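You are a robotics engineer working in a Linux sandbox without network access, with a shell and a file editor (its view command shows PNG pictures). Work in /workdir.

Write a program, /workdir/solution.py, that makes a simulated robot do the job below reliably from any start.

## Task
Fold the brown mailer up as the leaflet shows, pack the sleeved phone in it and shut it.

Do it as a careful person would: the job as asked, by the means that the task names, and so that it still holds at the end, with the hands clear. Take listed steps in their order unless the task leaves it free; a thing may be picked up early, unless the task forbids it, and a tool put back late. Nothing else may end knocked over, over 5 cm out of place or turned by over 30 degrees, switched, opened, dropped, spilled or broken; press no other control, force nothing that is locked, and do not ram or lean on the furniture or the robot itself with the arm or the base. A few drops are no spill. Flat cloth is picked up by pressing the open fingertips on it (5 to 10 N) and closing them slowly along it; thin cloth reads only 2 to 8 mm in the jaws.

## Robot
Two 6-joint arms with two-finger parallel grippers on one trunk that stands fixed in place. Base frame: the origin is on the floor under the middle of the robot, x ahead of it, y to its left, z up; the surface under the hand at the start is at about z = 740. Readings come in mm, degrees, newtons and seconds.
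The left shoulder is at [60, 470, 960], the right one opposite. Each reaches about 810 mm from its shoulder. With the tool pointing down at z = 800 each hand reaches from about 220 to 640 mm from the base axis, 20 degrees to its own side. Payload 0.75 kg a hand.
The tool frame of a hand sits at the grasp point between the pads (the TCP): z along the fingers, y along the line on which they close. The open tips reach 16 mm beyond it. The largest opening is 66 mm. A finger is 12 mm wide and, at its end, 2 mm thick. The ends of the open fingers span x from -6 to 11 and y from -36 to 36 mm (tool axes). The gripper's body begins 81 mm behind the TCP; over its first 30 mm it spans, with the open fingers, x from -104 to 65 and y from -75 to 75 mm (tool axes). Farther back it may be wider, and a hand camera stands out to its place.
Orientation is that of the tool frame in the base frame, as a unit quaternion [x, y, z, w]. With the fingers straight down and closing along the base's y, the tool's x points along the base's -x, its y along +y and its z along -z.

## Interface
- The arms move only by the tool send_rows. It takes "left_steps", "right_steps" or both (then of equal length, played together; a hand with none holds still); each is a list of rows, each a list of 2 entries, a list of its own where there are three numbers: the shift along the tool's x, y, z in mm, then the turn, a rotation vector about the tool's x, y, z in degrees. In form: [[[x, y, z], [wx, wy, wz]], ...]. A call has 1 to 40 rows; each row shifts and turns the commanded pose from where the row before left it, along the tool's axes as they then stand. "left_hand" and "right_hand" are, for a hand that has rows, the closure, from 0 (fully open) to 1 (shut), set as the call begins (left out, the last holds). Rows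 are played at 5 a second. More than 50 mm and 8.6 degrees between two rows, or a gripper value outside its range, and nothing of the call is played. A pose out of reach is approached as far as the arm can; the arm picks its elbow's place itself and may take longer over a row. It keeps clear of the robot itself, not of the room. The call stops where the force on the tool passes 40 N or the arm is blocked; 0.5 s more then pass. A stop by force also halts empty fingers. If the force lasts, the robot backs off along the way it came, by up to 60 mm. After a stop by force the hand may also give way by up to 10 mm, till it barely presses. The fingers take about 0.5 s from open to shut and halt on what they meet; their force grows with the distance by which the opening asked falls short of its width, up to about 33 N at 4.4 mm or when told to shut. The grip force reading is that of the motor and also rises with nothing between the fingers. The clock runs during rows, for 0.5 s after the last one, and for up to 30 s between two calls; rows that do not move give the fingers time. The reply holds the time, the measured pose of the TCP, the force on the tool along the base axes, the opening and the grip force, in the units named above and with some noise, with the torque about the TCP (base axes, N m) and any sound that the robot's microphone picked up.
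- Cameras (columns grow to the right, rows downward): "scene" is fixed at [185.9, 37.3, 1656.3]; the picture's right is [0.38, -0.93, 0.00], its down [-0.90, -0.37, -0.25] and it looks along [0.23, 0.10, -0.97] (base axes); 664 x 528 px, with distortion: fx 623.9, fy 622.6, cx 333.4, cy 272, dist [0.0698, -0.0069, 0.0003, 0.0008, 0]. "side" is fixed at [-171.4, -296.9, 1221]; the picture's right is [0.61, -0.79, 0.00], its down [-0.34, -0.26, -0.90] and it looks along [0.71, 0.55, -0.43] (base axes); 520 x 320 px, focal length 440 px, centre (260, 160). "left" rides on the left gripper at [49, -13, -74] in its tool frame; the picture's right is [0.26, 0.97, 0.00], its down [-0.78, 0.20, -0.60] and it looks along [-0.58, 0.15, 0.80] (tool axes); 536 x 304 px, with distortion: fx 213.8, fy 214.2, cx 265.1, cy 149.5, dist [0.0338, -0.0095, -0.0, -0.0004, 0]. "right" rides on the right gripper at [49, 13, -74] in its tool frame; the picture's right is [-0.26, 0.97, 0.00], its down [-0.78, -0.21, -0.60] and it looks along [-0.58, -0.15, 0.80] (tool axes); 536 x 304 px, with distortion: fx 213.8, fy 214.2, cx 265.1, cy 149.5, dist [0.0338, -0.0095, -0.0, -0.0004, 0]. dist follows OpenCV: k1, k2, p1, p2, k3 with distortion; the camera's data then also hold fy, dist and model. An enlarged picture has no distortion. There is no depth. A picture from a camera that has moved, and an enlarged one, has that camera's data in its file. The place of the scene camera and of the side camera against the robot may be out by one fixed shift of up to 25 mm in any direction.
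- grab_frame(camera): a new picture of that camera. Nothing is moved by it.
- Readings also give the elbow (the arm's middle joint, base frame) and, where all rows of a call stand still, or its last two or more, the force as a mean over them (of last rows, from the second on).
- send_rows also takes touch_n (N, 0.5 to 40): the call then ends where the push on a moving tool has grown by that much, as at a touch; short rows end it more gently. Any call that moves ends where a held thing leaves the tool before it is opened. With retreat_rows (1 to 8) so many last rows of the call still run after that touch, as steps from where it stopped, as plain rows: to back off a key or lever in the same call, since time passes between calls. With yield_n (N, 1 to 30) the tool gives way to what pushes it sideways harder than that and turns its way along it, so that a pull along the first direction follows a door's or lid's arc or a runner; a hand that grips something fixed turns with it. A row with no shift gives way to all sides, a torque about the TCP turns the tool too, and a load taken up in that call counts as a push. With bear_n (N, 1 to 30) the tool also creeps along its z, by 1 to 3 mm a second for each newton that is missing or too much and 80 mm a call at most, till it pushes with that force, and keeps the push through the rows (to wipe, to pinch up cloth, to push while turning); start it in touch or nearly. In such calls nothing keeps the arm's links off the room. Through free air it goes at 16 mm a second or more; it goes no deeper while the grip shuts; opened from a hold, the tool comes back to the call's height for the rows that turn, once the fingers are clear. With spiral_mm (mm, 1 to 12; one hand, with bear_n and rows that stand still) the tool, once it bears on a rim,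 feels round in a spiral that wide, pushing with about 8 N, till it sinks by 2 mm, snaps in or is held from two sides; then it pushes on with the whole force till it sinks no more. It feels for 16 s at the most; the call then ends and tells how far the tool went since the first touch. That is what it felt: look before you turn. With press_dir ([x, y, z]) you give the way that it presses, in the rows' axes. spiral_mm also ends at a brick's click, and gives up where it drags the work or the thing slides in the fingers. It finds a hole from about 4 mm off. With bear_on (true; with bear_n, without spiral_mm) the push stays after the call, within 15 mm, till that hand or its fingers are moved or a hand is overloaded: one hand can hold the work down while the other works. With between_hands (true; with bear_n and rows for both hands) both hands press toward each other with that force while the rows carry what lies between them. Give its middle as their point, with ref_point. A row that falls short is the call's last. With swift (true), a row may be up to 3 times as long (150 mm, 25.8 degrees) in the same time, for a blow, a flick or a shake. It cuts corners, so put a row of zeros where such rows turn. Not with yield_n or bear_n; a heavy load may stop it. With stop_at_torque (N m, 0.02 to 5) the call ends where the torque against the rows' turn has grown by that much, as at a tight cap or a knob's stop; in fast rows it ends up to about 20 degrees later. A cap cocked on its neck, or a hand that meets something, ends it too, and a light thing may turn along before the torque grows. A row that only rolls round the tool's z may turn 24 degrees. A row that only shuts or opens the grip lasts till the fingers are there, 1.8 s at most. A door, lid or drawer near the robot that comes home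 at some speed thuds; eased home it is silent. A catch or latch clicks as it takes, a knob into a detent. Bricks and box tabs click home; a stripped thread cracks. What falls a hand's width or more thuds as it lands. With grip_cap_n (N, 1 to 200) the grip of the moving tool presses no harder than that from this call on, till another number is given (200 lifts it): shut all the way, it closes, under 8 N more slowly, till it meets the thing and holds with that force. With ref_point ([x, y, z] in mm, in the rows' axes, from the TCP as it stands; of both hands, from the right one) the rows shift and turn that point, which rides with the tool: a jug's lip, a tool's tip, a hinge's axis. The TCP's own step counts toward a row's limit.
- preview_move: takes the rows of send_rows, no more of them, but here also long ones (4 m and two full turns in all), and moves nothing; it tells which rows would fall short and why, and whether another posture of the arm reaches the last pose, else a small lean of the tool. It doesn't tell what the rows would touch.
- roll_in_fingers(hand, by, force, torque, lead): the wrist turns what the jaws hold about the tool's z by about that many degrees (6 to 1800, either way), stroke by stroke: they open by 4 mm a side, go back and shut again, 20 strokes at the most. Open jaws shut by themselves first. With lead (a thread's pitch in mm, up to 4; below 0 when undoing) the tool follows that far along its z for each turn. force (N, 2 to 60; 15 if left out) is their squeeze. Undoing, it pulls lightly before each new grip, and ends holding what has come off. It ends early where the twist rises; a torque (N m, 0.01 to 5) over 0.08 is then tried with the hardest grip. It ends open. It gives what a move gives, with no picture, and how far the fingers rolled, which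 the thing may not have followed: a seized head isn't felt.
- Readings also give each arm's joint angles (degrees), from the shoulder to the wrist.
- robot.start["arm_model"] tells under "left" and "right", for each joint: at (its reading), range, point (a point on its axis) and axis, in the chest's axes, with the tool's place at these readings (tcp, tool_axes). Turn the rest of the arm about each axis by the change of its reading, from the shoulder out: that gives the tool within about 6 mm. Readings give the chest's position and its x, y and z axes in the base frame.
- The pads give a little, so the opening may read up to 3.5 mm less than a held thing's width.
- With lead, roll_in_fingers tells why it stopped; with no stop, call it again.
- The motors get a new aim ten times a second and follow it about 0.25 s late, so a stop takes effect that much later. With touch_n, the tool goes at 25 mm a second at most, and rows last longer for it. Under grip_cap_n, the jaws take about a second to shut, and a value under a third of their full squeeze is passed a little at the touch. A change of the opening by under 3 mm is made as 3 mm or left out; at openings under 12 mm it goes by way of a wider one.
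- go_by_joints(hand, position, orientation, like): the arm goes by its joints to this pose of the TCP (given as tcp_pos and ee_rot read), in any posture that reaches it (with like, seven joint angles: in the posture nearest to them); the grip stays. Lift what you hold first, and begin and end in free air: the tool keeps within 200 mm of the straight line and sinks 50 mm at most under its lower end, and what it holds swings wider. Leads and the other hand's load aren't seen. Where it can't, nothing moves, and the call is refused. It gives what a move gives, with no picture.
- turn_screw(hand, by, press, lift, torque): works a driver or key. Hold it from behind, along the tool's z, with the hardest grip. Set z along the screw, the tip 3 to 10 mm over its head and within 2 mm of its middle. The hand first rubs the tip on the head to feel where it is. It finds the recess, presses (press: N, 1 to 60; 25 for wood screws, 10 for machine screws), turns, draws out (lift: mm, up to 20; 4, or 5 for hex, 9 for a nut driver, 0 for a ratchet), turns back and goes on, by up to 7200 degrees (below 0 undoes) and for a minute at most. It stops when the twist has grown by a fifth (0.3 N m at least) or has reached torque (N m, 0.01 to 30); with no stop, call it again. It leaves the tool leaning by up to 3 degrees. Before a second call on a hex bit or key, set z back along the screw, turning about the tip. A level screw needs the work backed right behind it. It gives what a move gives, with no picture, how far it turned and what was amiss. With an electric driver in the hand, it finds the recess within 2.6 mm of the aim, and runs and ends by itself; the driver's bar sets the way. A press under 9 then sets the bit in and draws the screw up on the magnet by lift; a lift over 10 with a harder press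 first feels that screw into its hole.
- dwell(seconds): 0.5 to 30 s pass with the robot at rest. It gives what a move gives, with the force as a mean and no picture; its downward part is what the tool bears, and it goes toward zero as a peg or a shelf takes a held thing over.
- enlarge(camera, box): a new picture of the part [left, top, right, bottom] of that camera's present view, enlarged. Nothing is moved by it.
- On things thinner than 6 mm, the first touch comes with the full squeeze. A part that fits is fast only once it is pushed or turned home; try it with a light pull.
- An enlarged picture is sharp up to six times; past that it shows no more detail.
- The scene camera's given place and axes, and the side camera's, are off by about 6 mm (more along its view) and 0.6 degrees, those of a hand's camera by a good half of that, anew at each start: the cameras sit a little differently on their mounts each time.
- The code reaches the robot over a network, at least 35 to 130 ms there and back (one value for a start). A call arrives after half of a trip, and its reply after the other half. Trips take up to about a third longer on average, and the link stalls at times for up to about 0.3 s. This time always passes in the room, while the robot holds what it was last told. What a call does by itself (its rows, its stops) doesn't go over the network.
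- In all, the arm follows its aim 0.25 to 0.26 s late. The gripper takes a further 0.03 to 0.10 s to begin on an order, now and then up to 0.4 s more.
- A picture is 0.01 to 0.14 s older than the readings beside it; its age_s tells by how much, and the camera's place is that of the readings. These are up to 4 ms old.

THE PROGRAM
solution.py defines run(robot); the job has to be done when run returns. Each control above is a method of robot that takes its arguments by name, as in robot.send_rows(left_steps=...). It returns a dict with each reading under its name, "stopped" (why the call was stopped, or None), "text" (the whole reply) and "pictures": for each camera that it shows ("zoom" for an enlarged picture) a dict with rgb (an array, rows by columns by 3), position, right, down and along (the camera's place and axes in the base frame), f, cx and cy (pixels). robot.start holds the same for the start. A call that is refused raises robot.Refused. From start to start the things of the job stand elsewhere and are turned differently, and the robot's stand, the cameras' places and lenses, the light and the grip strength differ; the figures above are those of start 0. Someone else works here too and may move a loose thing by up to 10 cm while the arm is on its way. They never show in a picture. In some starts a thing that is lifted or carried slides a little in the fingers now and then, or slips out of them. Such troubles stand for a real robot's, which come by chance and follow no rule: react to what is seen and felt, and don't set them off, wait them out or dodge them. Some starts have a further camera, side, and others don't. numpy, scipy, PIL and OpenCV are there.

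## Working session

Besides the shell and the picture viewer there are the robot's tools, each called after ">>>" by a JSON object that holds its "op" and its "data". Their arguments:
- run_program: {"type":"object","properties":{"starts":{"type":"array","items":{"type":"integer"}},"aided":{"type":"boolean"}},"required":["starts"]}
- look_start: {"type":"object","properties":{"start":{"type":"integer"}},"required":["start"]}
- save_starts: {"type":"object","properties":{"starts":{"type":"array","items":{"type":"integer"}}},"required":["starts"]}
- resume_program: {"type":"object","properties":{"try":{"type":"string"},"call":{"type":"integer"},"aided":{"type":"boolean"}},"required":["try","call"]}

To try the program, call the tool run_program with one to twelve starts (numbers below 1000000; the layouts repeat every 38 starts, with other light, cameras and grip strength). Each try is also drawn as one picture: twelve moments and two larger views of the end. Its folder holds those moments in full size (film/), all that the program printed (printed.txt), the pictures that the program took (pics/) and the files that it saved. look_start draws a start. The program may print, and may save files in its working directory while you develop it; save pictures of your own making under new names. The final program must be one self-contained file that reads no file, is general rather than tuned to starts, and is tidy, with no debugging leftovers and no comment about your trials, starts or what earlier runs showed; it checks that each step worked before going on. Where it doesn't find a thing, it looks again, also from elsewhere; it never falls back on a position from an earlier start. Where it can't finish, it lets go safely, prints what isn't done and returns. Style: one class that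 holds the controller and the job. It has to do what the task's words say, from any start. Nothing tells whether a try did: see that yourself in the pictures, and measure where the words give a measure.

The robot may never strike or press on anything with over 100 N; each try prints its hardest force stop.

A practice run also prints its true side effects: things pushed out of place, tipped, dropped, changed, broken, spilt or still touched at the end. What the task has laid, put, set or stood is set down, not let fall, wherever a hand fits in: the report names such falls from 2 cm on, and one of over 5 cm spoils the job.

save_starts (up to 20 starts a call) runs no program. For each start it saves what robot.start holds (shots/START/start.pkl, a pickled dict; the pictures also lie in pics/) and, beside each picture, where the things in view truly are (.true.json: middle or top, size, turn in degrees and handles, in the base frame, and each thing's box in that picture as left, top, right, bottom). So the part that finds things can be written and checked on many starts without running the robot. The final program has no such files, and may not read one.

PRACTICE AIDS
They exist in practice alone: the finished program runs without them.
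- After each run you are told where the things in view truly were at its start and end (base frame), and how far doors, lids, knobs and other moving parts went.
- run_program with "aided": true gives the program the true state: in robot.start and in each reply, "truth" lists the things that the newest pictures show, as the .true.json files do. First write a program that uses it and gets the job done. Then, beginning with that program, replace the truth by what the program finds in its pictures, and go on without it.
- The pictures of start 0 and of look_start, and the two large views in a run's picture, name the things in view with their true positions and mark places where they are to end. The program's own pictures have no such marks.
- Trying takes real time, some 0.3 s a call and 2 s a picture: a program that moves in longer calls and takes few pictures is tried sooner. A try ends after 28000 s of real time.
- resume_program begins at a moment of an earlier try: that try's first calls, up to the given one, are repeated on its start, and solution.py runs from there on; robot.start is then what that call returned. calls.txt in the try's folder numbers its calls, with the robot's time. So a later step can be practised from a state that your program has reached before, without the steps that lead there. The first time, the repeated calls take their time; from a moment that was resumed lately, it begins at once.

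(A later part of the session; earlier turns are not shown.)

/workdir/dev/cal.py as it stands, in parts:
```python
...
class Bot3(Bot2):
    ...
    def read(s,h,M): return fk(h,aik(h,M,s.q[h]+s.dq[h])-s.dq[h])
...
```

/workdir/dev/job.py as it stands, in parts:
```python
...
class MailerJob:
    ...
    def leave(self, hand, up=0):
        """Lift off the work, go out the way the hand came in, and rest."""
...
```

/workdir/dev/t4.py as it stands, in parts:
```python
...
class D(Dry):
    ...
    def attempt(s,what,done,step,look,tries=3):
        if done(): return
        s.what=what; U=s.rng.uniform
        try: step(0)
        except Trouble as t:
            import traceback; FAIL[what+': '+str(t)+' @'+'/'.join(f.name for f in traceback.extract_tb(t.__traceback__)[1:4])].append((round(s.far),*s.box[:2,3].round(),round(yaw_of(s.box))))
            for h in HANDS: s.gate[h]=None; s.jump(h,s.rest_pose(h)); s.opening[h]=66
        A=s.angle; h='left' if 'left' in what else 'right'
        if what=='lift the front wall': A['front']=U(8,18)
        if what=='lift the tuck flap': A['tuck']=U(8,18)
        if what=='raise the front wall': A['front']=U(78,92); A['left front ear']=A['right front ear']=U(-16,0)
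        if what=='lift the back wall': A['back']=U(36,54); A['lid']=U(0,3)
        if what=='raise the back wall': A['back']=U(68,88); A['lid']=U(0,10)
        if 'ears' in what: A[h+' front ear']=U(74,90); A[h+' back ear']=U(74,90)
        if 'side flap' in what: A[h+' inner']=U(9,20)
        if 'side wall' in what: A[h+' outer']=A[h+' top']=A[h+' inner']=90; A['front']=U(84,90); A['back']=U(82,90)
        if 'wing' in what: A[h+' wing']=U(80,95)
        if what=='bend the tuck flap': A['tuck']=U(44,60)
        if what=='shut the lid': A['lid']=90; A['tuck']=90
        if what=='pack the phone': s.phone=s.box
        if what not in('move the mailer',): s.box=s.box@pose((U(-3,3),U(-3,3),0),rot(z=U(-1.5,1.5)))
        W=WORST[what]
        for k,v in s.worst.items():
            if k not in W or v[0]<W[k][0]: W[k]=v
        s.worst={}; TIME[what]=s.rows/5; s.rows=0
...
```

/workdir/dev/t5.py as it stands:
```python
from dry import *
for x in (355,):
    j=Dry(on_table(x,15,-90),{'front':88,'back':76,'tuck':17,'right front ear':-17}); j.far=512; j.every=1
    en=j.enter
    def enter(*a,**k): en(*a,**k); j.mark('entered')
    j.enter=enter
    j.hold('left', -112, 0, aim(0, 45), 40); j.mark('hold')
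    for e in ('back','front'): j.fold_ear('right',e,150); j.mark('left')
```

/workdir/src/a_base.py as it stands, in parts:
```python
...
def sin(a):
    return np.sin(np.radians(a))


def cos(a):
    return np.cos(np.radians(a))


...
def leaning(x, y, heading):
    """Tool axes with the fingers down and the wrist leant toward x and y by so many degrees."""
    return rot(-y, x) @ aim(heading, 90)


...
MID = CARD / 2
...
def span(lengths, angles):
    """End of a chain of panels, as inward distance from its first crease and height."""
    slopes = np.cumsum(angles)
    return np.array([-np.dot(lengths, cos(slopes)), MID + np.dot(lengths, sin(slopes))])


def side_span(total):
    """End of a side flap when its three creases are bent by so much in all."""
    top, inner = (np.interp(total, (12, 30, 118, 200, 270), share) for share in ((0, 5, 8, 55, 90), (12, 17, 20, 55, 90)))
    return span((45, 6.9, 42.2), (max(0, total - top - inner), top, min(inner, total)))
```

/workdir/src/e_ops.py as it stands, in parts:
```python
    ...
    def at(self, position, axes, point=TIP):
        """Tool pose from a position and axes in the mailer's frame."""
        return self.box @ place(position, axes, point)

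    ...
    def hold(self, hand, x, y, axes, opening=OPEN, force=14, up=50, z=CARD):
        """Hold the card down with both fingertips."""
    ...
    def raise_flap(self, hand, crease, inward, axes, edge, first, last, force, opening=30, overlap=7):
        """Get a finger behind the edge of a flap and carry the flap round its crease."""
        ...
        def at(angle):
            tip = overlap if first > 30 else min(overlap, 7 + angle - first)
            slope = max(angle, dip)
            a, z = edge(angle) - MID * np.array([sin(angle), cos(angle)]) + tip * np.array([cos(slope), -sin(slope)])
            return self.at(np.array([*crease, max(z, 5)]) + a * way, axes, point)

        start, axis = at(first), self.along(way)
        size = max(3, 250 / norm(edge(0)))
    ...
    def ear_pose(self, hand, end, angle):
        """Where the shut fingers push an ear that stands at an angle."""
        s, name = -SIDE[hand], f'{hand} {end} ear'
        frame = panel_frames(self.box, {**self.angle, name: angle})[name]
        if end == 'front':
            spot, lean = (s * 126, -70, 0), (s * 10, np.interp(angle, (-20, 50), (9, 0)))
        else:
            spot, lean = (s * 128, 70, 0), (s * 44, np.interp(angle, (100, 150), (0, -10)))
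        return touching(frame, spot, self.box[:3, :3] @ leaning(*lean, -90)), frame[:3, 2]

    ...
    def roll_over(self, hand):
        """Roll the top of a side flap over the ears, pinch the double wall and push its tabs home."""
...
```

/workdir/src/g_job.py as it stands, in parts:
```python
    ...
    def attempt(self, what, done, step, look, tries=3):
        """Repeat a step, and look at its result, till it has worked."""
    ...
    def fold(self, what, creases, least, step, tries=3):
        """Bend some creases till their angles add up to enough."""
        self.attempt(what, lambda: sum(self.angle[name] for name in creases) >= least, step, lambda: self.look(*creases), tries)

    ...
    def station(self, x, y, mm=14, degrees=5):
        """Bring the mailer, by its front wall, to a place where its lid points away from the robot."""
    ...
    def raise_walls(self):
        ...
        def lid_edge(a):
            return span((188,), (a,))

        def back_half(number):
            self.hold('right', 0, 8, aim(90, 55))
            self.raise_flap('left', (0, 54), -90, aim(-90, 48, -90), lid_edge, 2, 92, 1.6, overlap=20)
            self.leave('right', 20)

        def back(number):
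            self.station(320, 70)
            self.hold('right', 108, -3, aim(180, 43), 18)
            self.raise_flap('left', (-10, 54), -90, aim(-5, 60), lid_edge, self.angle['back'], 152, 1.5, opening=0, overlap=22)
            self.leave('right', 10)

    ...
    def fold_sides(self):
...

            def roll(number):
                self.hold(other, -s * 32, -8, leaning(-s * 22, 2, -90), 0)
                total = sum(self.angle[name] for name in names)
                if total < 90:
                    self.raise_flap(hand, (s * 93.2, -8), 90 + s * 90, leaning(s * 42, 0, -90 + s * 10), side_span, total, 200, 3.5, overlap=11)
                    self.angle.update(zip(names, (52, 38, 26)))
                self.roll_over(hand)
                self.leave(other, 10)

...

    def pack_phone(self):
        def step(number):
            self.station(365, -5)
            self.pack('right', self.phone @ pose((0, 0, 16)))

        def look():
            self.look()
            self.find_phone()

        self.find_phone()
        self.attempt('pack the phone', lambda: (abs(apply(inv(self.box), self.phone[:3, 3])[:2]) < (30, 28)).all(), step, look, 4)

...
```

>>> {"op": "run_program", "data": {"starts": [41], "aided": true}}

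```text
start 41: the program ran to its end; ended at 1422 s after 694 calls; force stops 2, the hardest at 40 N; side effects: rb tray was pushed out of place; picture: runs/067_start41/film.png
truly, at the start (base frame, mm): brown mailer middle [461.0, 198.0, 741.0], turned -8.0 degrees; sleeved phone middle [462.0, -77.0, 756.0], turned 25.0 degrees; brown mailer inside top [462.0, 202.0, 743.0], turned -8.0 degrees; blue parts tray middle [462.0, -77.0, 745.0], turned 25.0 degrees; brown mailer left front ear middle [339.0, 140.0, 741.0], turned to -0.0 degrees (shut 90.0, open 0.0); brown mailer left back ear middle [359.0, 289.0, 741.0], turned to 0.0 degrees (shut 90.0, open 0.0); brown mailer front wall middle [450.0, 123.0, 741.0], turned to 0.0 degrees (shut 90.0, open 0.0); brown mailer left lid wing middle [385.0, 364.0, 741.0], turned to 0.0 degrees (shut 90.0, open 0.0); brown mailer left inner wall middle [295.0, 222.0, 741.0], turned to 0.0 degrees (shut 90.0, open 0.0); brown mailer left wall top middle [321.0, 218.0, 741.0], turned to 0.0 degrees (shut 90.0, open 0.0); brown mailer left outer wall middle [346.0, 215.0, 741.0], turned to 0.0 degrees (shut 90.0, open 0.0); brown mailer back wall middle [472.0, 274.0, 741.0], turned to -0.0 degrees (shut 90.0, open 0.0); brown mailer lid middle [482.0, 348.0, 741.0], turned to -0.0 degrees (shut 90.0, open 0.0); brown mailer right front ear middle [563.0, 108.0, 741.0], turned to -0.0 degrees (shut 90.0, open 0.0); brown mailer tuck flap middle [492.0, 419.0, 741.0], turned to -0.0 degrees (shut 90.0, open 0.0); brown mailer right lid wing middle [579.0, 337.0, 741.0], turned to 0.0 degrees (shut 90.0, open 0.0)
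truly, at the end (base frame, mm): brown mailer middle [356.0, 35.0, 741.0], turned -90.0 degrees; sleeved phone middle [404.0, -337.0, 756.0], turned 24.0 degrees; brown mailer inside top [360.0, 35.0, 743.0], turned -90.0 degrees; brown mailer left inner wall middle [357.0, 202.0, 743.0], turned to -0.1 degrees (shut 90.0, open 0.0); blue parts tray middle [404.0, -337.0, 745.0], turned 24.0 degrees; brown mailer left front ear middle [323.0, 126.0, 765.0], turned to 88.0 degrees (shut 90.0, open 0.0); brown mailer left lid wing middle [423.0, 132.0, 840.0], turned to 0.1 degrees (shut 90.0, open 0.0); brown mailer left wall top middle [357.0, 177.0, 742.0], turned to 0.2 degrees (shut 90.0, open 0.0); brown mailer left outer wall middle [357.0, 151.0, 742.0], turned to 0.8 degrees (shut 90.0, open 0.0); brown mailer left back ear middle [392.0, 126.0, 766.0], turned to 85.7 degrees (shut 90.0, open 0.0); brown mailer right wall top middle [356.0, -101.0, 753.0], turned to 109.4 degrees (shut 90.0, open 0.0); brown mailer right lid wing middle [422.0, -63.0, 840.0], turned to -0.7 degrees (shut 90.0, open 0.0); brown mailer right front ear middle [322.0, -56.0, 765.0], turned to 87.9 degrees (shut 90.0, open 0.0); brown mailer tuck flap middle [421.0, 34.0, 909.0], turned to 16.9 degrees (shut 90.0, open 0.0); brown mailer right inner wall middle [356.0, -78.0, 751.0], turned to 73.8 degrees (shut 90.0, open 0.0); brown mailer right outer wall middle [356.0, -81.0, 746.0], turned to 11.3 degrees (shut 90.0, open 0.0)
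truly, parts that move: brown mailer left front ear turns from 90 (shut) to 0 (open) degrees: -0 at the start, -42.2 to 153.7 on the way, 88 at the end; brown mailer left back ear turns from 90 (shut) to 0 (open) degrees: 0 at the start, -1.3 to 147.5 on the way, 85.7 at the end; brown mailer front wall turns from 90 (shut) to 0 (open) degrees: 0 at the start, -0.4 to 149.9 on the way, 83.3 at the end; brown mailer left lid wing turns from 90 (shut) to 0 (open) degrees: 0 at the start, 0 to 0.3 on the way, 0.1 at the end; brown mailer left inner wall turns from 90 (shut) to 0 (open) degrees: 0 at the start, -0.1 to 0 on the way, -0.1 at the end; brown mailer left wall top turns from 90 (shut) to 0 (open) degrees: 0 at the start, 0 to 0.5 on the way, 0.2 at the end; brown mailer left outer wall turns from 90 (shut) to 0 (open) degrees: 0 at the start, 0 to 1.8 on the way, 0.8 at the end; brown mailer back wall turns from 90 (shut) to 0 (open) degrees: -0 at the start, -0 to 138.6 on the way, 80.1 at the end
y the blank ready 1
STEP lay the blank ready 2
shot left 0.43
shot left 0.38
shot left 0.31
adjust 0.43 [ -0.    0.1  -0.3  -0.8   2.1  -3.   -0.4   2.2   2.7  -0.1  -0.1   0.    1.1   0.4  -0.   -2.2   0.1  -1.3   0.7  -2.6  -1.7  -0.4   0.1   0.1 -24.4 -19.    0.1  -0.4  -0.1   0.1]
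GAUGE [-3.5  2.3] 0.6
DUMP prepare 180
STEP lift the front wall 0
LOOK [349.7  24.3] 1.1 {'front': 16.4}
STEP lift the tuck flap 0
LOOK [348.7  22.3] 1.1 {'tuck': 16.0}
STEP raise the front wall 0
LOOK [350.3  20.4] 1.3 {'front': 89.3, 'Lfe': -21.1}
STEP lift the back wall 0
LOOK [351.   22.3] 1.1 {'back': 44.7, 'tuck': 17.5}
STEP raise the back wall 0
STEP move the mailer 0
LOOK [322.9  70.4] -90.0 {'front': 87.8, 'back': 43.5, 'Rfe': -21.0}
LOOK [321.9  70.4] -90.1 {'back': 80.99962919978898, 'lid': 7.0, 'Lbe': -1.3}
DUMP raise_walls 332
STEP fold the right ears 0
STEP move the mailer 0
LOOK [367.5  16.2] -90.1 {'Rbe': -1.3, 'Rwing': -1.1}
LOOK [395.4  23.5] -77.7 {'front': 89.3, 'Rinner': 1.3, 'Rfe': 8.2}
STEP fold the right ears 1
STEP move the mailer 0
LOOK [363.5  13.5] -89.4 {'Rbe': 86.8}
STOP stopped in row 10 (right hand): the force on the tool passed its limit
fold the right ears: stopped in row 10 (right hand): the force on the tool passed its limit at 40 N (the readings are from after the stop); the commanded pose is now the measured one
LOOK [381.5  19.3] -82.1 {'Rfe': 31.6}
STEP fold the right ears 2
STEP move the mailer 0
LOOK [364.5  14.5] -89.4 {}
LOOK [368.5  13.2] -88.9 {'Rfe': 86.1}
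STEP fold the left ears 0
STOP stopped in row 9 (left hand): the force on the tool passed its limit a
fold the left ears: stopped in row 9 (left hand): the force on the tool passed its limit at 40 N (the readings are from after the stop); the commanded pose is now the measured one
LOOK [378.3   8. ] -90.3 {'Lfe': 54.6, 'Lbe': 86.1}
STEP fold the left ears 1
LOOK [380.9  10.3] -90.8 {'Lfe': 88.4}
DUMP fold_ears 524
STEP lift the right side flap 0
STEP move the mailer 0
LOOK [348.3  39.3] -90.1 {}
STOP stopped in row 3 (right hand): the held thing left the tool; the comma
LOOK [348.2  44. ] -90.0 {'Rinner': 18.4}
STEP roll the right side wall over 0
LOOK [349.3  43.2] -90.6 {'Rinner': 63.7}
STEP roll the right side wall over 1
LOOK [350.6  39. ] -90.3 {'Router': 13.8, 'Rinner': 70.4, 'Rfe': 77.8}
STEP roll the right side wall over 2
LOOK [352.6  37. ] -89.7 {'Router': 11.3, 'Rtop': 109.4, 'Rinner': 73.8, 'Rfe': 87.9}
NOT DONE could not roll the right side wall over
DUMP fail 694
```

```bash
cd /workdir; sed -n '/STEP fold the right ears 0/,$p' runs/067*/trace.txt | cut -c1-150
```

```text
332 STEP fold the right ears 0
332 STEP move the mailer 0
337 gripped pt [ 33.  -57.8  20.7] err [ 3.  -2.8 -4.7] w 2.1 g 19.6 F [ 6.4 -3.7  1.3] oF [-0.7 -0.7  0.1] {}
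356 bend pt [122.6  34.1  20. ] err [-0.8 -2.6 -0.4] w 0.0 g 25.2 F [-1.6  6.9 -3.1] oF [-4.1 -3.4 21. ] {}
357 bend pt [88.4 20.4 22.8] err [-1.1 -0.3 -0.6] w 0.0 g 25.5 F [ 4.5 -3.6  2.7] oF [-3.5 -3.3 20.7] {}
358 bend pt [61.7 34.4 20.7] err [ 0.4  1.5 -0.9] w 0.0 g 24.8 F [ 4.1 -3.   2.5] oF [-3.6 -3.2 19.4] {}
360 held pt [61.3 32.3 23.3] err [0.9 1.1 1.5] w 0.0 g 25.6 F [-1.7  2.7 -3.2] oF [-2.  -2.7 20.3] {}
362 off pt [126.6  23.2  69.1] err [-0.  -0.5 -1.3] w 0.0 g 25.3 F [-4.1  4.  -3.7] oF [-3.3 -2.7 20.7] {}
370 bend pt [127.2 -47.3  18.2] err [-1.1  1.3  0.6] w 0.0 g 25.7 F [ 4.7 -4.2  1.5] oF [-2.  -2.3 19. ] {}
371 bend pt [102.4 -20.9  16.1] err [ 3.3 -1.4 -2.3] w 0.0 g 25.1 F [12.  -6.8  3.1] oF [-5.7 -1.9 21. ] {}
372 bend pt [ 63.2 -25.9  18.9] err [-1.4 -3.6 -1.2] w 0.0 g 25.0 F [ 6.2 -4.1  1.2] oF [-8.5 -0.7 21.8] {}
374 held pt [ 66.6 -24.7  20.8] err [-0.4 -4.5  0.9] w 0.0 g 25.6 F [-2.6  2.8 -2.1] oF [-5.9 -0.3 22.3] {}
376 off pt [119.6 -25.3  73.3] err [0.7 0.6 0.2] w 0.0 g 25.5 F [ 0.4  0.  -4. ] oF [-6.9 -1.  21.4] {}
387 STEP fold the right ears 1
387 STEP move the mailer 0
391 gripped pt [-31.2 -54.3  23.2] err [-1.2  0.  -2.2] w 2.1 g 17.3 F [-1.5  0.5  5.7] oF [-1.3 -0.9  1. ] {}
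409 bend pt [123.5 -36.7  17.6] err [-0.1 -0.7  0. ] w 0.0 g 25.5 F [ 5.1 -5.4  4.1] oF [-2.6 -2.5 20.3] {}
421 STEP fold the right ears 2
421 STEP move the mailer 0
425 gripped pt [-32.2 -55.8  21.5] err [-2.2 -1.5 -3.9] w 2.1 g 17.4 F [-4.3 -1.9  1.2] oF [-0.7  1.8 -0.2] {}
443 bend pt [114.9 -26.4  18.3] err [-1.6  0.8  0.5] w 0.0 g 25.7 F [ 4.4 -5.2  1.4] oF [-4.1 -3.9 20.5] {}
444 bend pt [ 90.4 -18.1  17.3] err [-0.3 -1.4 -0.2] w 0.0 g 25.4 F [ 6.7 -4.1  2.9] oF [-7.2 -4.7 22.4] {}
445 bend pt [ 66.  -24.6  16.6] err [-1.5 -3.4 -1.2] w 0.0 g 25.9 F [ 6.2 -3.8  1.8] oF [-5.2 -2.8 20.9] {}
447 held pt [ 66.1 -21.5  17.7] err [-2.1 -2.1 -0.9] w 0.0 g 25.7 F [ 0.2 -0.1  0.4] oF [-4.6 -3.9 20.9] {}
449 off pt [118.3 -23.7  73. ] err [-0.4  1.6  0.6] w 0.0 g 26.2 F [-1.   1.1 -2.7] oF [-4.7 -3.6 21.9] {}
460 STEP fold the left ears 0
470 bend pt [-122.4   34.6   20.4] err [ 0.9 -1.9  0. ] w 0.0 g 25.5 F [ 2.2  6.9 -4.9] oF [ 2.1 -2.2 19.8] {}
471 bend pt [-89.1  18.4  22.3] err [ 0.4 -1.7 -0.9] w 0.0 g 25.3 F [-5.4 -4.   4.1] oF [ 2.2 -2.3 20. ] {}
472 bend pt [-62.2  34.4  20.4] err [-1.3  0.7 -1.3] w 0.0 g 24.9 F [-4.  -3.7  3.7] oF [ 2.6 -1.7 20.4] {}
474 held pt [-61.2  33.5  23.3] err [-1.6  1.3  1.1] w 0.0 g 25.4 F [ 2.   2.5 -3.8] oF [ 1.4 -1.6 19.1] {}
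476 off pt [-126.4   23.8   69. ] err [ 0.2  0.1 -1.3] w 0.0 g 25.1 F [ 2.5  4.  -3.5] oF [ 1.7 -3.2 20.2] {}
484 bend pt [-127.1  -45.9   18.5] err [0.9 1.8 1. ] w 0.0 g 24.9 F [-4.2 -5.8  1.8] oF [ 2.1 -2.1 18.7] {}
485 bend pt [-100.9  -19.7   17.5] err [-2.  -0.3  0.4] w 0.0 g 24.8 F [-12.   -7.7   5.4] oF [ 1.2 -1.8 18.2] {}
497 STEP fold the left ears 1
506 bend pt [-104.2  -20.3   17.9] err [ 1.1 -0.1  0. ] w 0.0 g 26.2 F [-4.8 -4.9  2.4] oF [ 4.1 -2.3 21.2] {}
507 bend pt [-86.2 -17.2  16.7] err [ 1.2 -1.4 -1.1] w 0.0 g 25.8 F [-6.1 -4.6  1.8] oF [ 4.1 -3.1 21.1] {}
508 bend pt [-67.6 -24.   17.4] err [ 0.5 -2.9 -1.2] w 0.0 g 26.2 F [-7.1 -3.3  2. ] oF [ 3.8 -2.2 22. ] {}
510 held pt [-66.5 -21.1  17.2] err [ 1.2 -1.4 -1.7] w 0.0 g 25.9 F [-2.9 -1.1  1.8] oF [ 3.8 -2.8 20.3] {}
512 off pt [-119.7  -26.    71.7] err [-1.  -0.7 -0.7] w 0.0 g 25.5 F [-0.4 -0.8 -4.4] oF [ 2.9 -2.3 21. ] {}
524 STEP lift the right side flap 0
524 STEP move the mailer 0
528 gripped pt [-31.  -55.4  21.9] err [-1.  -1.1 -3.5] w 2.1 g 17.1 F [-2.2 -1.2  4. ] oF [ 1.2 -1.3  0.9] {}
542 pressed pt [144.8  -4.1   2.2] err [ 0.2  0.1 -0.2] w 49.1 g 0.7 F [-2.   4.4 21.2] oF [ 0.1 -1.6  0.8] {}
543 pinched pt [145.6  -4.5   2.2] err [-1.7 -0.3 -0.2] w 43.7 g 9.6 F [-1.8  3.6 21.8] oF [-0.8 -1.1  1.2] {}
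544 lifted pt [145.3  -4.5   2.9] err [-2.4 -0.2  0.3] w 42.8 g 8.0 F [ 6.8 -2.1 20.8] oF [-0.4 -0.1  0.7] {}
546 lifted pt [145.2  -4.6   3. ] err [-2.6 -0.3  0.2] w 42.4 g 9.3 F [ 9.8 -3.6 22.4] oF [-0.4 -1.6  1.1] {}
548 lifted pt [146.7  -4.3   3.2] err [-1.8 -0.2 -0.1] w 40.7 g 8.5 F [12.  -4.9 25.8] oF [ 0. -1.  1.] {}
549 held pt [146.6  -4.3   3.2] err [-1.9 -0.2 -0.1] w 40.5 g 8.4 F [10.2 -3.2 23.9] oF [-0.7 -1.7  0.1] {}
560 STEP roll the right side wall over 0
569 bend pt [207.6  -7.5  14.7] err [ 1.4  0.5 -1.2] w 30.2 g 0.1 F [ 2.9 -3.   2.7] oF [-2.8 -1.4 11.9] {}
570 bend pt [191.   -8.9  13.3] err [ 0.3 -0.6 -0.9] w 30.2 g 0.0 F [ 3.4 -2.5  2.1] oF [-1.6 -1.4 11.6] {}
571 bend pt [182.7  -7.   11. ] err [ 2.4  0.7 -1.4] w 30.2 g 0.7 F [ 4.6 -2.8  2.6] oF [-1.9 -0.3 11.6] {}
571 under pt [182.7  -7.   11. ] err [ 2.4  0.7 -1.4] w 30.2 g 0.7 F [ 4.6 -2.8  2.6] oF [-1.9 -0.3 11.6] {}
572 bend pt [143.3  -7.9  66.7] err [-1.9 -0.1  2.3] w 30.4 g 0.7 F [ 1.7 -0.8 -4.8] oF [-1.5 -0.7 11.5] {}
573 bend pt [89.1 -9.5 80.2] err [-0.8 -1.5 -0.9] w 30.2 g 0.1 F [ 4.9 -3.2  1.9] oF [-1.7 -1.7 13.4] {}
574 bend pt [63.5 -8.7 64.2] err [ 0.6 -1.8 -2.6] w 30.0 g 0.1 F [ 5.8 -3.2  4. ] oF [-3.2 -1.4 11.6] {}
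575 bend pt [58.8 -7.9 41. ] err [ 1.5 -1.3 -2.2] w 29.0 g 0.1 F [-1.5 -0.4  9.1] oF [-0.7  0.2  9.7] {}
577 held pt [57.3 -6.8 40.4] err [ 0.7 -0.1 -2.8] w 29.8 g 0.1 F [ 1.9 -2.7  4.9] oF [-1.8 -1.1 11.8] {}
579 off pt [119.2  -8.   91.3] err [ 0.8 -0.  -1. ] w 30.2 g 0.0 F [-4.5  3.3 -1.9] oF [-1.5 -0.5 12.2] {}
589 bend pt [88.7 -8.2 63.5] err [ 0.5 -0.2 -0.9] w 48.3 g 0.0 F [ 5.4 -3.   2.1] oF [-0.2 -0.7 12.2] {}
590 bend pt [72.2 -8.3 50.7] err [ 1.8 -0.5 -3.6] w 48.3 g 1.0 F [ 4.8 -3.6  2.8] oF [-1.   0.4 11.9] {}
591 bend pt [64.7 -8.6 40.3] err [ 4.1 -0.9 -4.3] w 48.3 g 0.3 F [ 4.2 -3.3  3.4] oF [-1.1 -0.1 11.9] {}
592 roll 200 pt [64.2 -8.6 37.8] err [ 3.  -0.5 -4.4] w 36.5 g 0.3 F [ 5.3 -2.9  3.4] oF [-1.1 -0.6 11.1] {}
593 roll 215 pt [66.6 -8.5 32.2] err [ 2.1 -0.5 -2.9] w 31.5 g 1.4 F [ 5.1 -3.7  4.9] oF [-0.7 -0.2 11.7] {}
594 roll 230 pt [ 68.1 -11.4  17.9] err [ 3.9 -3.4 -6.7] w 31.5 g 1.1 F [ 4.3 -3.7  3.5] oF [-0.6 -0.6 12.1] {}
595 roll 245 pt [ 71.  -12.4   5.7] err [ 3.  -4.4 -7.9] w 27.7 g 0.2 F [ 4.4 -3.7  2.8] oF [-0.   0.2 11.6] {}
597 pinched pt [ 90.5 -11.1   3.6] err [ 0.7 -3.1 -5.4] w 8.2 g 32.9 F [ 4.2 -3.   0.9] oF [-0.6  0.2 12.2] {}
604 pressed pt [100.3  -5.1  28.9] err [ 12.6  -2.9 -18.4] w 0.0 g 24.9 F [-0.6  2.9 17.1] oF [ 0.4 -0.6 10.2] {}
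617 STEP roll the right side wall over 1
627 bend pt [85.2 -8.8 52.1] err [ 2.1 -0.7 -2.1] w 47.9 g 0.4 F [ 5.7 -3.6  2.7] oF [-2.3  0.1 18.3] {}
628 bend pt [71.6 -8.1 46. ] err [ 3.4 -0.5 -3.3] w 47.9 g 0.5 F [ 6.2 -3.5  3. ] oF [-2.3 -0.  19. ] {}
629 bend pt [63.6 -8.5 39.9] err [ 4.2 -1.  -4.7] w 47.7 g 0.3 F [ 4.7 -3.4  2.9] oF [-1.3 -0.9 17.2] {}
630 roll 200 pt [ 64.7 -10.2  36.9] err [ 3.7 -2.2 -5.2] w 36.8 g 0.0 F [ 6.3 -3.6  2. ] oF [-1.3 -0.3 17.1] {}
631 roll 215 pt [ 67.8 -10.4  29.6] err [ 4.  -2.4 -5.6] w 32.8 g 0.0 F [ 3.8 -2.5  2.4] oF [-2.2 -0.2 17.9] {}
632 roll 230 pt [ 69.3 -11.2  16.2] err [ 5.6 -3.3 -8.3] w 32.5 g 0.1 F [ 4.6 -3.1  2.5] oF [-0.4 -1.  17.3] {}
633 roll 245 pt [ 72.4 -11.4   8. ] err [ 4.4 -3.4 -5.6] w 27.7 g 0.3 F [ 6.8 -4.5  6.3] oF [-1.5  0.1 17.6] {}
635 pinched pt [ 92.7 -10.5   5.5] err [ 2.9 -2.5 -3.5] w 1.9 g 32.6 F [ 8.6 -6.4  5.4] oF [-1.7  0.1 17.3] {}
642 pressed pt [101.4  -5.5  27.8] err [ 12.5  -4.2 -18.8] w 0.0 g 25.8 F [-3.3  2.3 16. ] oF [ 1.4  0.8 14.3] {}
655 STEP roll the right side wall over 2
665 bend pt [104.8  -8.7  49.2] err [ 1.1 -0.7 -3.1] w 47.7 g 0.1 F [ 5.1 -3.5  1.6] oF [-2.  -0.5 17.3] {}
666 bend pt [86.  -9.4 49.5] err [ 5.5 -1.9 -4.3] w 48.5 g 2.4 F [11.7 -6.2  6.2] oF [-2.1 -1.4 17.2] {}
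667 bend pt [65.7 -7.5 37.3] err [ 7.7 -0.9 -8. ] w 47.9 g 0.3 F [ 5.8 -3.5  3.5] oF [-4.6  0.1 19.1] {}
668 roll 200 pt [65.8 -9.2 36. ] err [ 4.9 -1.2 -6.2] w 37.0 g 0.1 F [ 6.  -3.1  3.1] oF [-3.5  0.8 19.7] {}
669 roll 215 pt [68.2 -9.7 28.4] err [ 4.4 -1.7 -6.8] w 32.8 g 0.1 F [ 5.9 -3.7  3. ] oF [-2.8  0.4 18. ] {}
670 roll 230 pt [ 68.9 -10.8  16.4] err [ 5.3 -2.8 -8.1] w 32.8 g 0.1 F [ 5.6 -3.1  2.9] oF [-1.7 -0.  17.7] {}
671 roll 245 pt [ 71.7 -10.9   7.5] err [ 3.9 -2.9 -6.1] w 27.9 g 0.6 F [ 7.3 -5.1  6.2] oF [-2.2  1.  18.6] {}
673 pinched pt [ 91.1 -10.2   5.8] err [ 1.3 -2.2 -3.2] w 1.9 g 32.8 F [ 5.3 -3.5  3.3] oF [-3.2  1.  19.1] {}
680 pressed pt [98.2 -2.9 32.9] err [  8.6  -1.  -12.4] w 0.0 g 25.7 F [-3.7  4.8 19.3] oF [-0.5 -0.  16.5] {}
```

View /workdir/runs/067_start41/film.png

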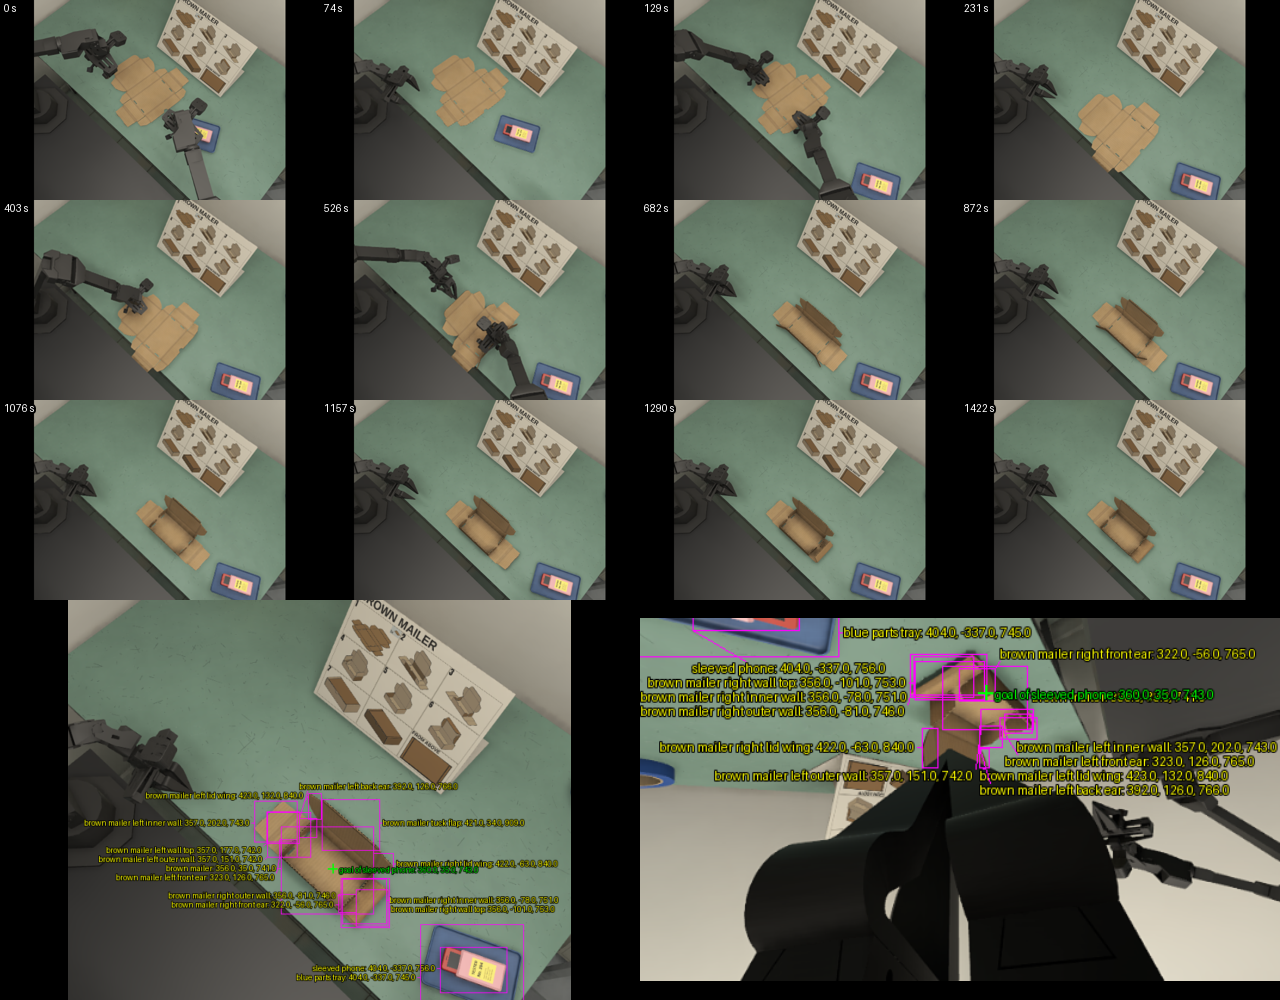

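```bash
cd /workdir; python3 - <<'E'
p='src/e_ops.py'; s=open(p).read()
s=s.replace("spot, lean = (s * 126, -70, 0), (s * 10, np.interp(angle, (-20, 50), (9, 0)))","spot, lean = (s * 129, -64, 0), (s * np.interp(angle, (25, 100), (42, 16)), 0)")
s=s.replace("""            tip = overlap if first > 30 else min(overlap, 7 + angle - first)
            slope = max(angle, dip)
            a, z = edge(angle) - MID * np.array([sin(angle), cos(angle)]) + tip * np.array([cos(slope), -sin(slope)])
            return self.at(np.array([*crease, max(z, 5)]) + a * way, axes, point)
""","""            slope = max(angle, dip)
            a, z = edge(angle) - MID * np.array([sin(angle), cos(angle)])
            tip = min(overlap, (z - 4.5) / sin(dip))
            return self.at(np.array([*crease, z - tip * sin(slope)]) + (a + tip * cos(slope)) * way, axes, point)
""")
open(p,'w').write(s)
p='src/a_base.py'; s=open(p).read()
a=s.index("\n\ndef side_span"); s=s[:a]
open(p,'w').write(s)
p='src/g_job.py'; s=open(p).read()
s=s.replace("return span((188,), (a,))","return span((45, 104.5, 39), (a, self.angle['lid'], self.angle['tuck']))")
s=s.replace("lid_edge, 2, 92, 1.6, overlap=20)","lid_edge, self.angle['back'], 90, 1.6, overlap=20)").replace("lid_edge, self.angle['back'], 152,","lid_edge, self.angle['back'], 150,")
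a=s.index("            def roll(number):"); b=s.index("    def pack_phone")
s=s[:a]+'''            def hold():
                self.station(350, 20 + s * 20, 20, 6)
                self.hold(other, -s * 32, -8, leaning(-s * 22, 2, -90), 0)

            def stand(number):
                hold()
                _, top, inner = loose = [self.angle[name] for name in names]
                shapes = np.array([loose, (90, top + 8, inner + 6), (90, max(55, top + 9), max(55, inner + 7))])
                totals = shapes.sum(1)
                edge = lambda total: span((45, 6.9, 42.2), [np.interp(total, totals, crease) for crease in shapes.T])
                self.raise_flap(hand, (s * 93.2, -8), 90 + s * 90, leaning(s * 42, 0, -90 + s * 10), edge, totals[0], totals[2], 3.5, overlap=12)
                self.leave(other, 10)

            def roll(number):
                hold()
                self.roll_over(hand)
                self.leave(other, 10)

            self.fold(f'lift the {hand} side flap', names, 8, lift)
            self.attempt(f'raise the {hand} side wall', lambda: self.angle[names[0]] > 35, stand, lambda: self.look(*names))
            self.fold(f'roll the {hand} side wall over', names, 255, roll)

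'''+s[b:]
open(p,'w').write(s)
p='dev/t4.py'; s=open(p).read()
s=s.replace("if 'side wall' in what:","if what.endswith('side wall'): A[h+' outer']=U(45,58); A[h+' top']=U(25,42); A[h+' inner']=U(22,38)\n        if 'wall over' in what:")
open(p,'w').write(s)
E
cd dev; python3 t5.py | grep "bend\|ent"; python3 t4.py 12 fast | grep -v ' t [0-9]*$'; python3 t4.py 3 | grep "ears\|side\|back"
```

```text
entered    fing 30 l: | body 30 l: | tab 77 l: | slab 111 l: | -x -430 l: | lee 25 l:j5 | hands 99 l: | t 3
entered    fing 30 r:Rwing | body 30 r: | tab 75 r: | slab 140 r: | -x -504 r: | lee 20 r:j6 | hands 99 r: | t 11
bend       fing 0 r:Rbe | body 18 r:Rwing | tab 27 r: | slab 116 r: | -x -504 r: | lee 21 r:j6 | hands 99 r: | t 15
bend       fing 16 r:Rbe | body 30 r: | tab 41 r: | slab 98 r: | -x -451 r: | lee 22 r:j5 | hands 99 r: | t 17
bend       fing 18 r:back | body 10 r:Rwing | tab 33 r: | slab 90 r: | -x -437 r: | lee 13 r:j5 | hands 99 r: | t 19
entered    fing 30 r: | body 30 r: | tab 81 r: | slab 28 r: | -x -346 r: | lee 17 r:j5 | hands 99 r: | t 43
bend       fing 0 r:Rfe | body 30 r: | tab 32 r: | slab 0 r: | -x -377 r: | lee 17 r:j5 | hands 99 r: | t 47
12 fold the right ears: a joint of the right arm would pass its range @step/fold_ear/bend [[512, 362, 15, -90], [724, 372, 13, -94], [560, 364, 13, -90], [620, 367, 20, -92]]
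12 fold the left ears: a joint of the left arm would pass its range @step/fold_ear/bend [[512, 362, 15, -91], [724, 373, 16, -93], [560, 366, 13, -90], [620, 369, 21, -91]]
1 raise the back wall: the left hand cannot reach so far @back/raise_flap/enter [[560, 326, 76, -93]]
lift the back wall               tab 36 l: | slab 62 r: | -x -474 l: | lee 7 r:j5 | hands 12 l: t 44
raise the back wall              tab 22 r: | slab 39 l: | -x -639 l: | lee 11 l:j5 | hands 99 r: t 50
fold the right ears              tab 23 r: | slab 0 r: | -x -515 r: | lee 11 r:j5 | hands 99 l: t 47
fold the left ears               tab 23 l: | slab 2 l: | -x -529 l: | lee 15 l:j5 | hands 99 r: t 47
lift the right side flap         tab 51 r: | slab 53 r: | -x -413 r: | lee 15 r:j2 | hands 99 r: t 38
raise the right side wall        tab 33 r: | slab 44 r: | -x -415 r: | lee 2 r:j6 | hands 43 r: t 59
roll the right side wall over    tab 63 l: | slab 52 l: | -x -413 r: | lee 9 l:j6 | hands 10 r: t 34
lift the left side flap          tab 51 l: | slab 55 l: | -x -404 l: | lee 21 l:j2 | hands 99 l: t 37
raise the left side wall         tab 33 l: | slab 34 l: | -x -405 r: | lee 6 l:j6 | hands 43 l: t 59
roll the left side wall over     tab 63 r: | slab 58 l: | -x -406 l: | lee 11 l:j6 | hands 10 l: t 35
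slide the mailer aside           tab 128 l: | slab 122 l: | -x -469 l: | lee 23 l:j2 | hands 99 l: t 16
slide the tray back              tab 95 r: | slab 100 r: | -x -523 r: | lee 12 r:j6 | hands 99 r: t 18
3 fold the right ears: a joint of the right arm would pass its range @step/fold_ear/bend [[512, 362, 15, -90], [724, 372, 13, -94], [560, 364, 13, -90]]
3 fold the left ears: a joint of the left arm would pass its range @step/fold_ear/bend [[512, 362, 15, -91], [724, 373, 16, -93], [560, 366, 13, -90]]Traceback (most recent call last):
  File "/workdir/dev/t5.py", line 8, in <module>
    for e in ('back','front'): j.fold_ear('right',e,150); j.mark('left')
                               ~~~~~~~~~~^^^^^^^^^^^^^^^
  File "/workdir/dev/job.py", line 996, in fold_ear
    extra = self.bend(hand, poses, [2 * (a > first) * normal for a, normal in zip(angles, normals)], 3)
  File "/workdir/dev/job.py", line 918, in bend
    self.follow(hand, [pose(extra) @ poses[i] for i in part], [forces[i] for i in part], **options)
    ~~~~~~~~~~~^^^^^^^^^^^^^^^^^^^^^^^^^^^^^^^^^^^^^^^^^^^^^^^^^^^^^^^^^^^^^^^^^^^^^^^^^^^^^^^^^^^^
  File "/workdir/dev/job.py", line 584, in follow
    path = [self.solve(hand, target) for target in poses]
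            ~~~~~~~~~~^^^^^^^^^^^^^^
  File "/workdir/dev/job.py", line 518, in solve
    raise Trouble(f'a joint of the {hand} arm would pass its range')
job.Trouble: a joint of the right arm would pass its range
```

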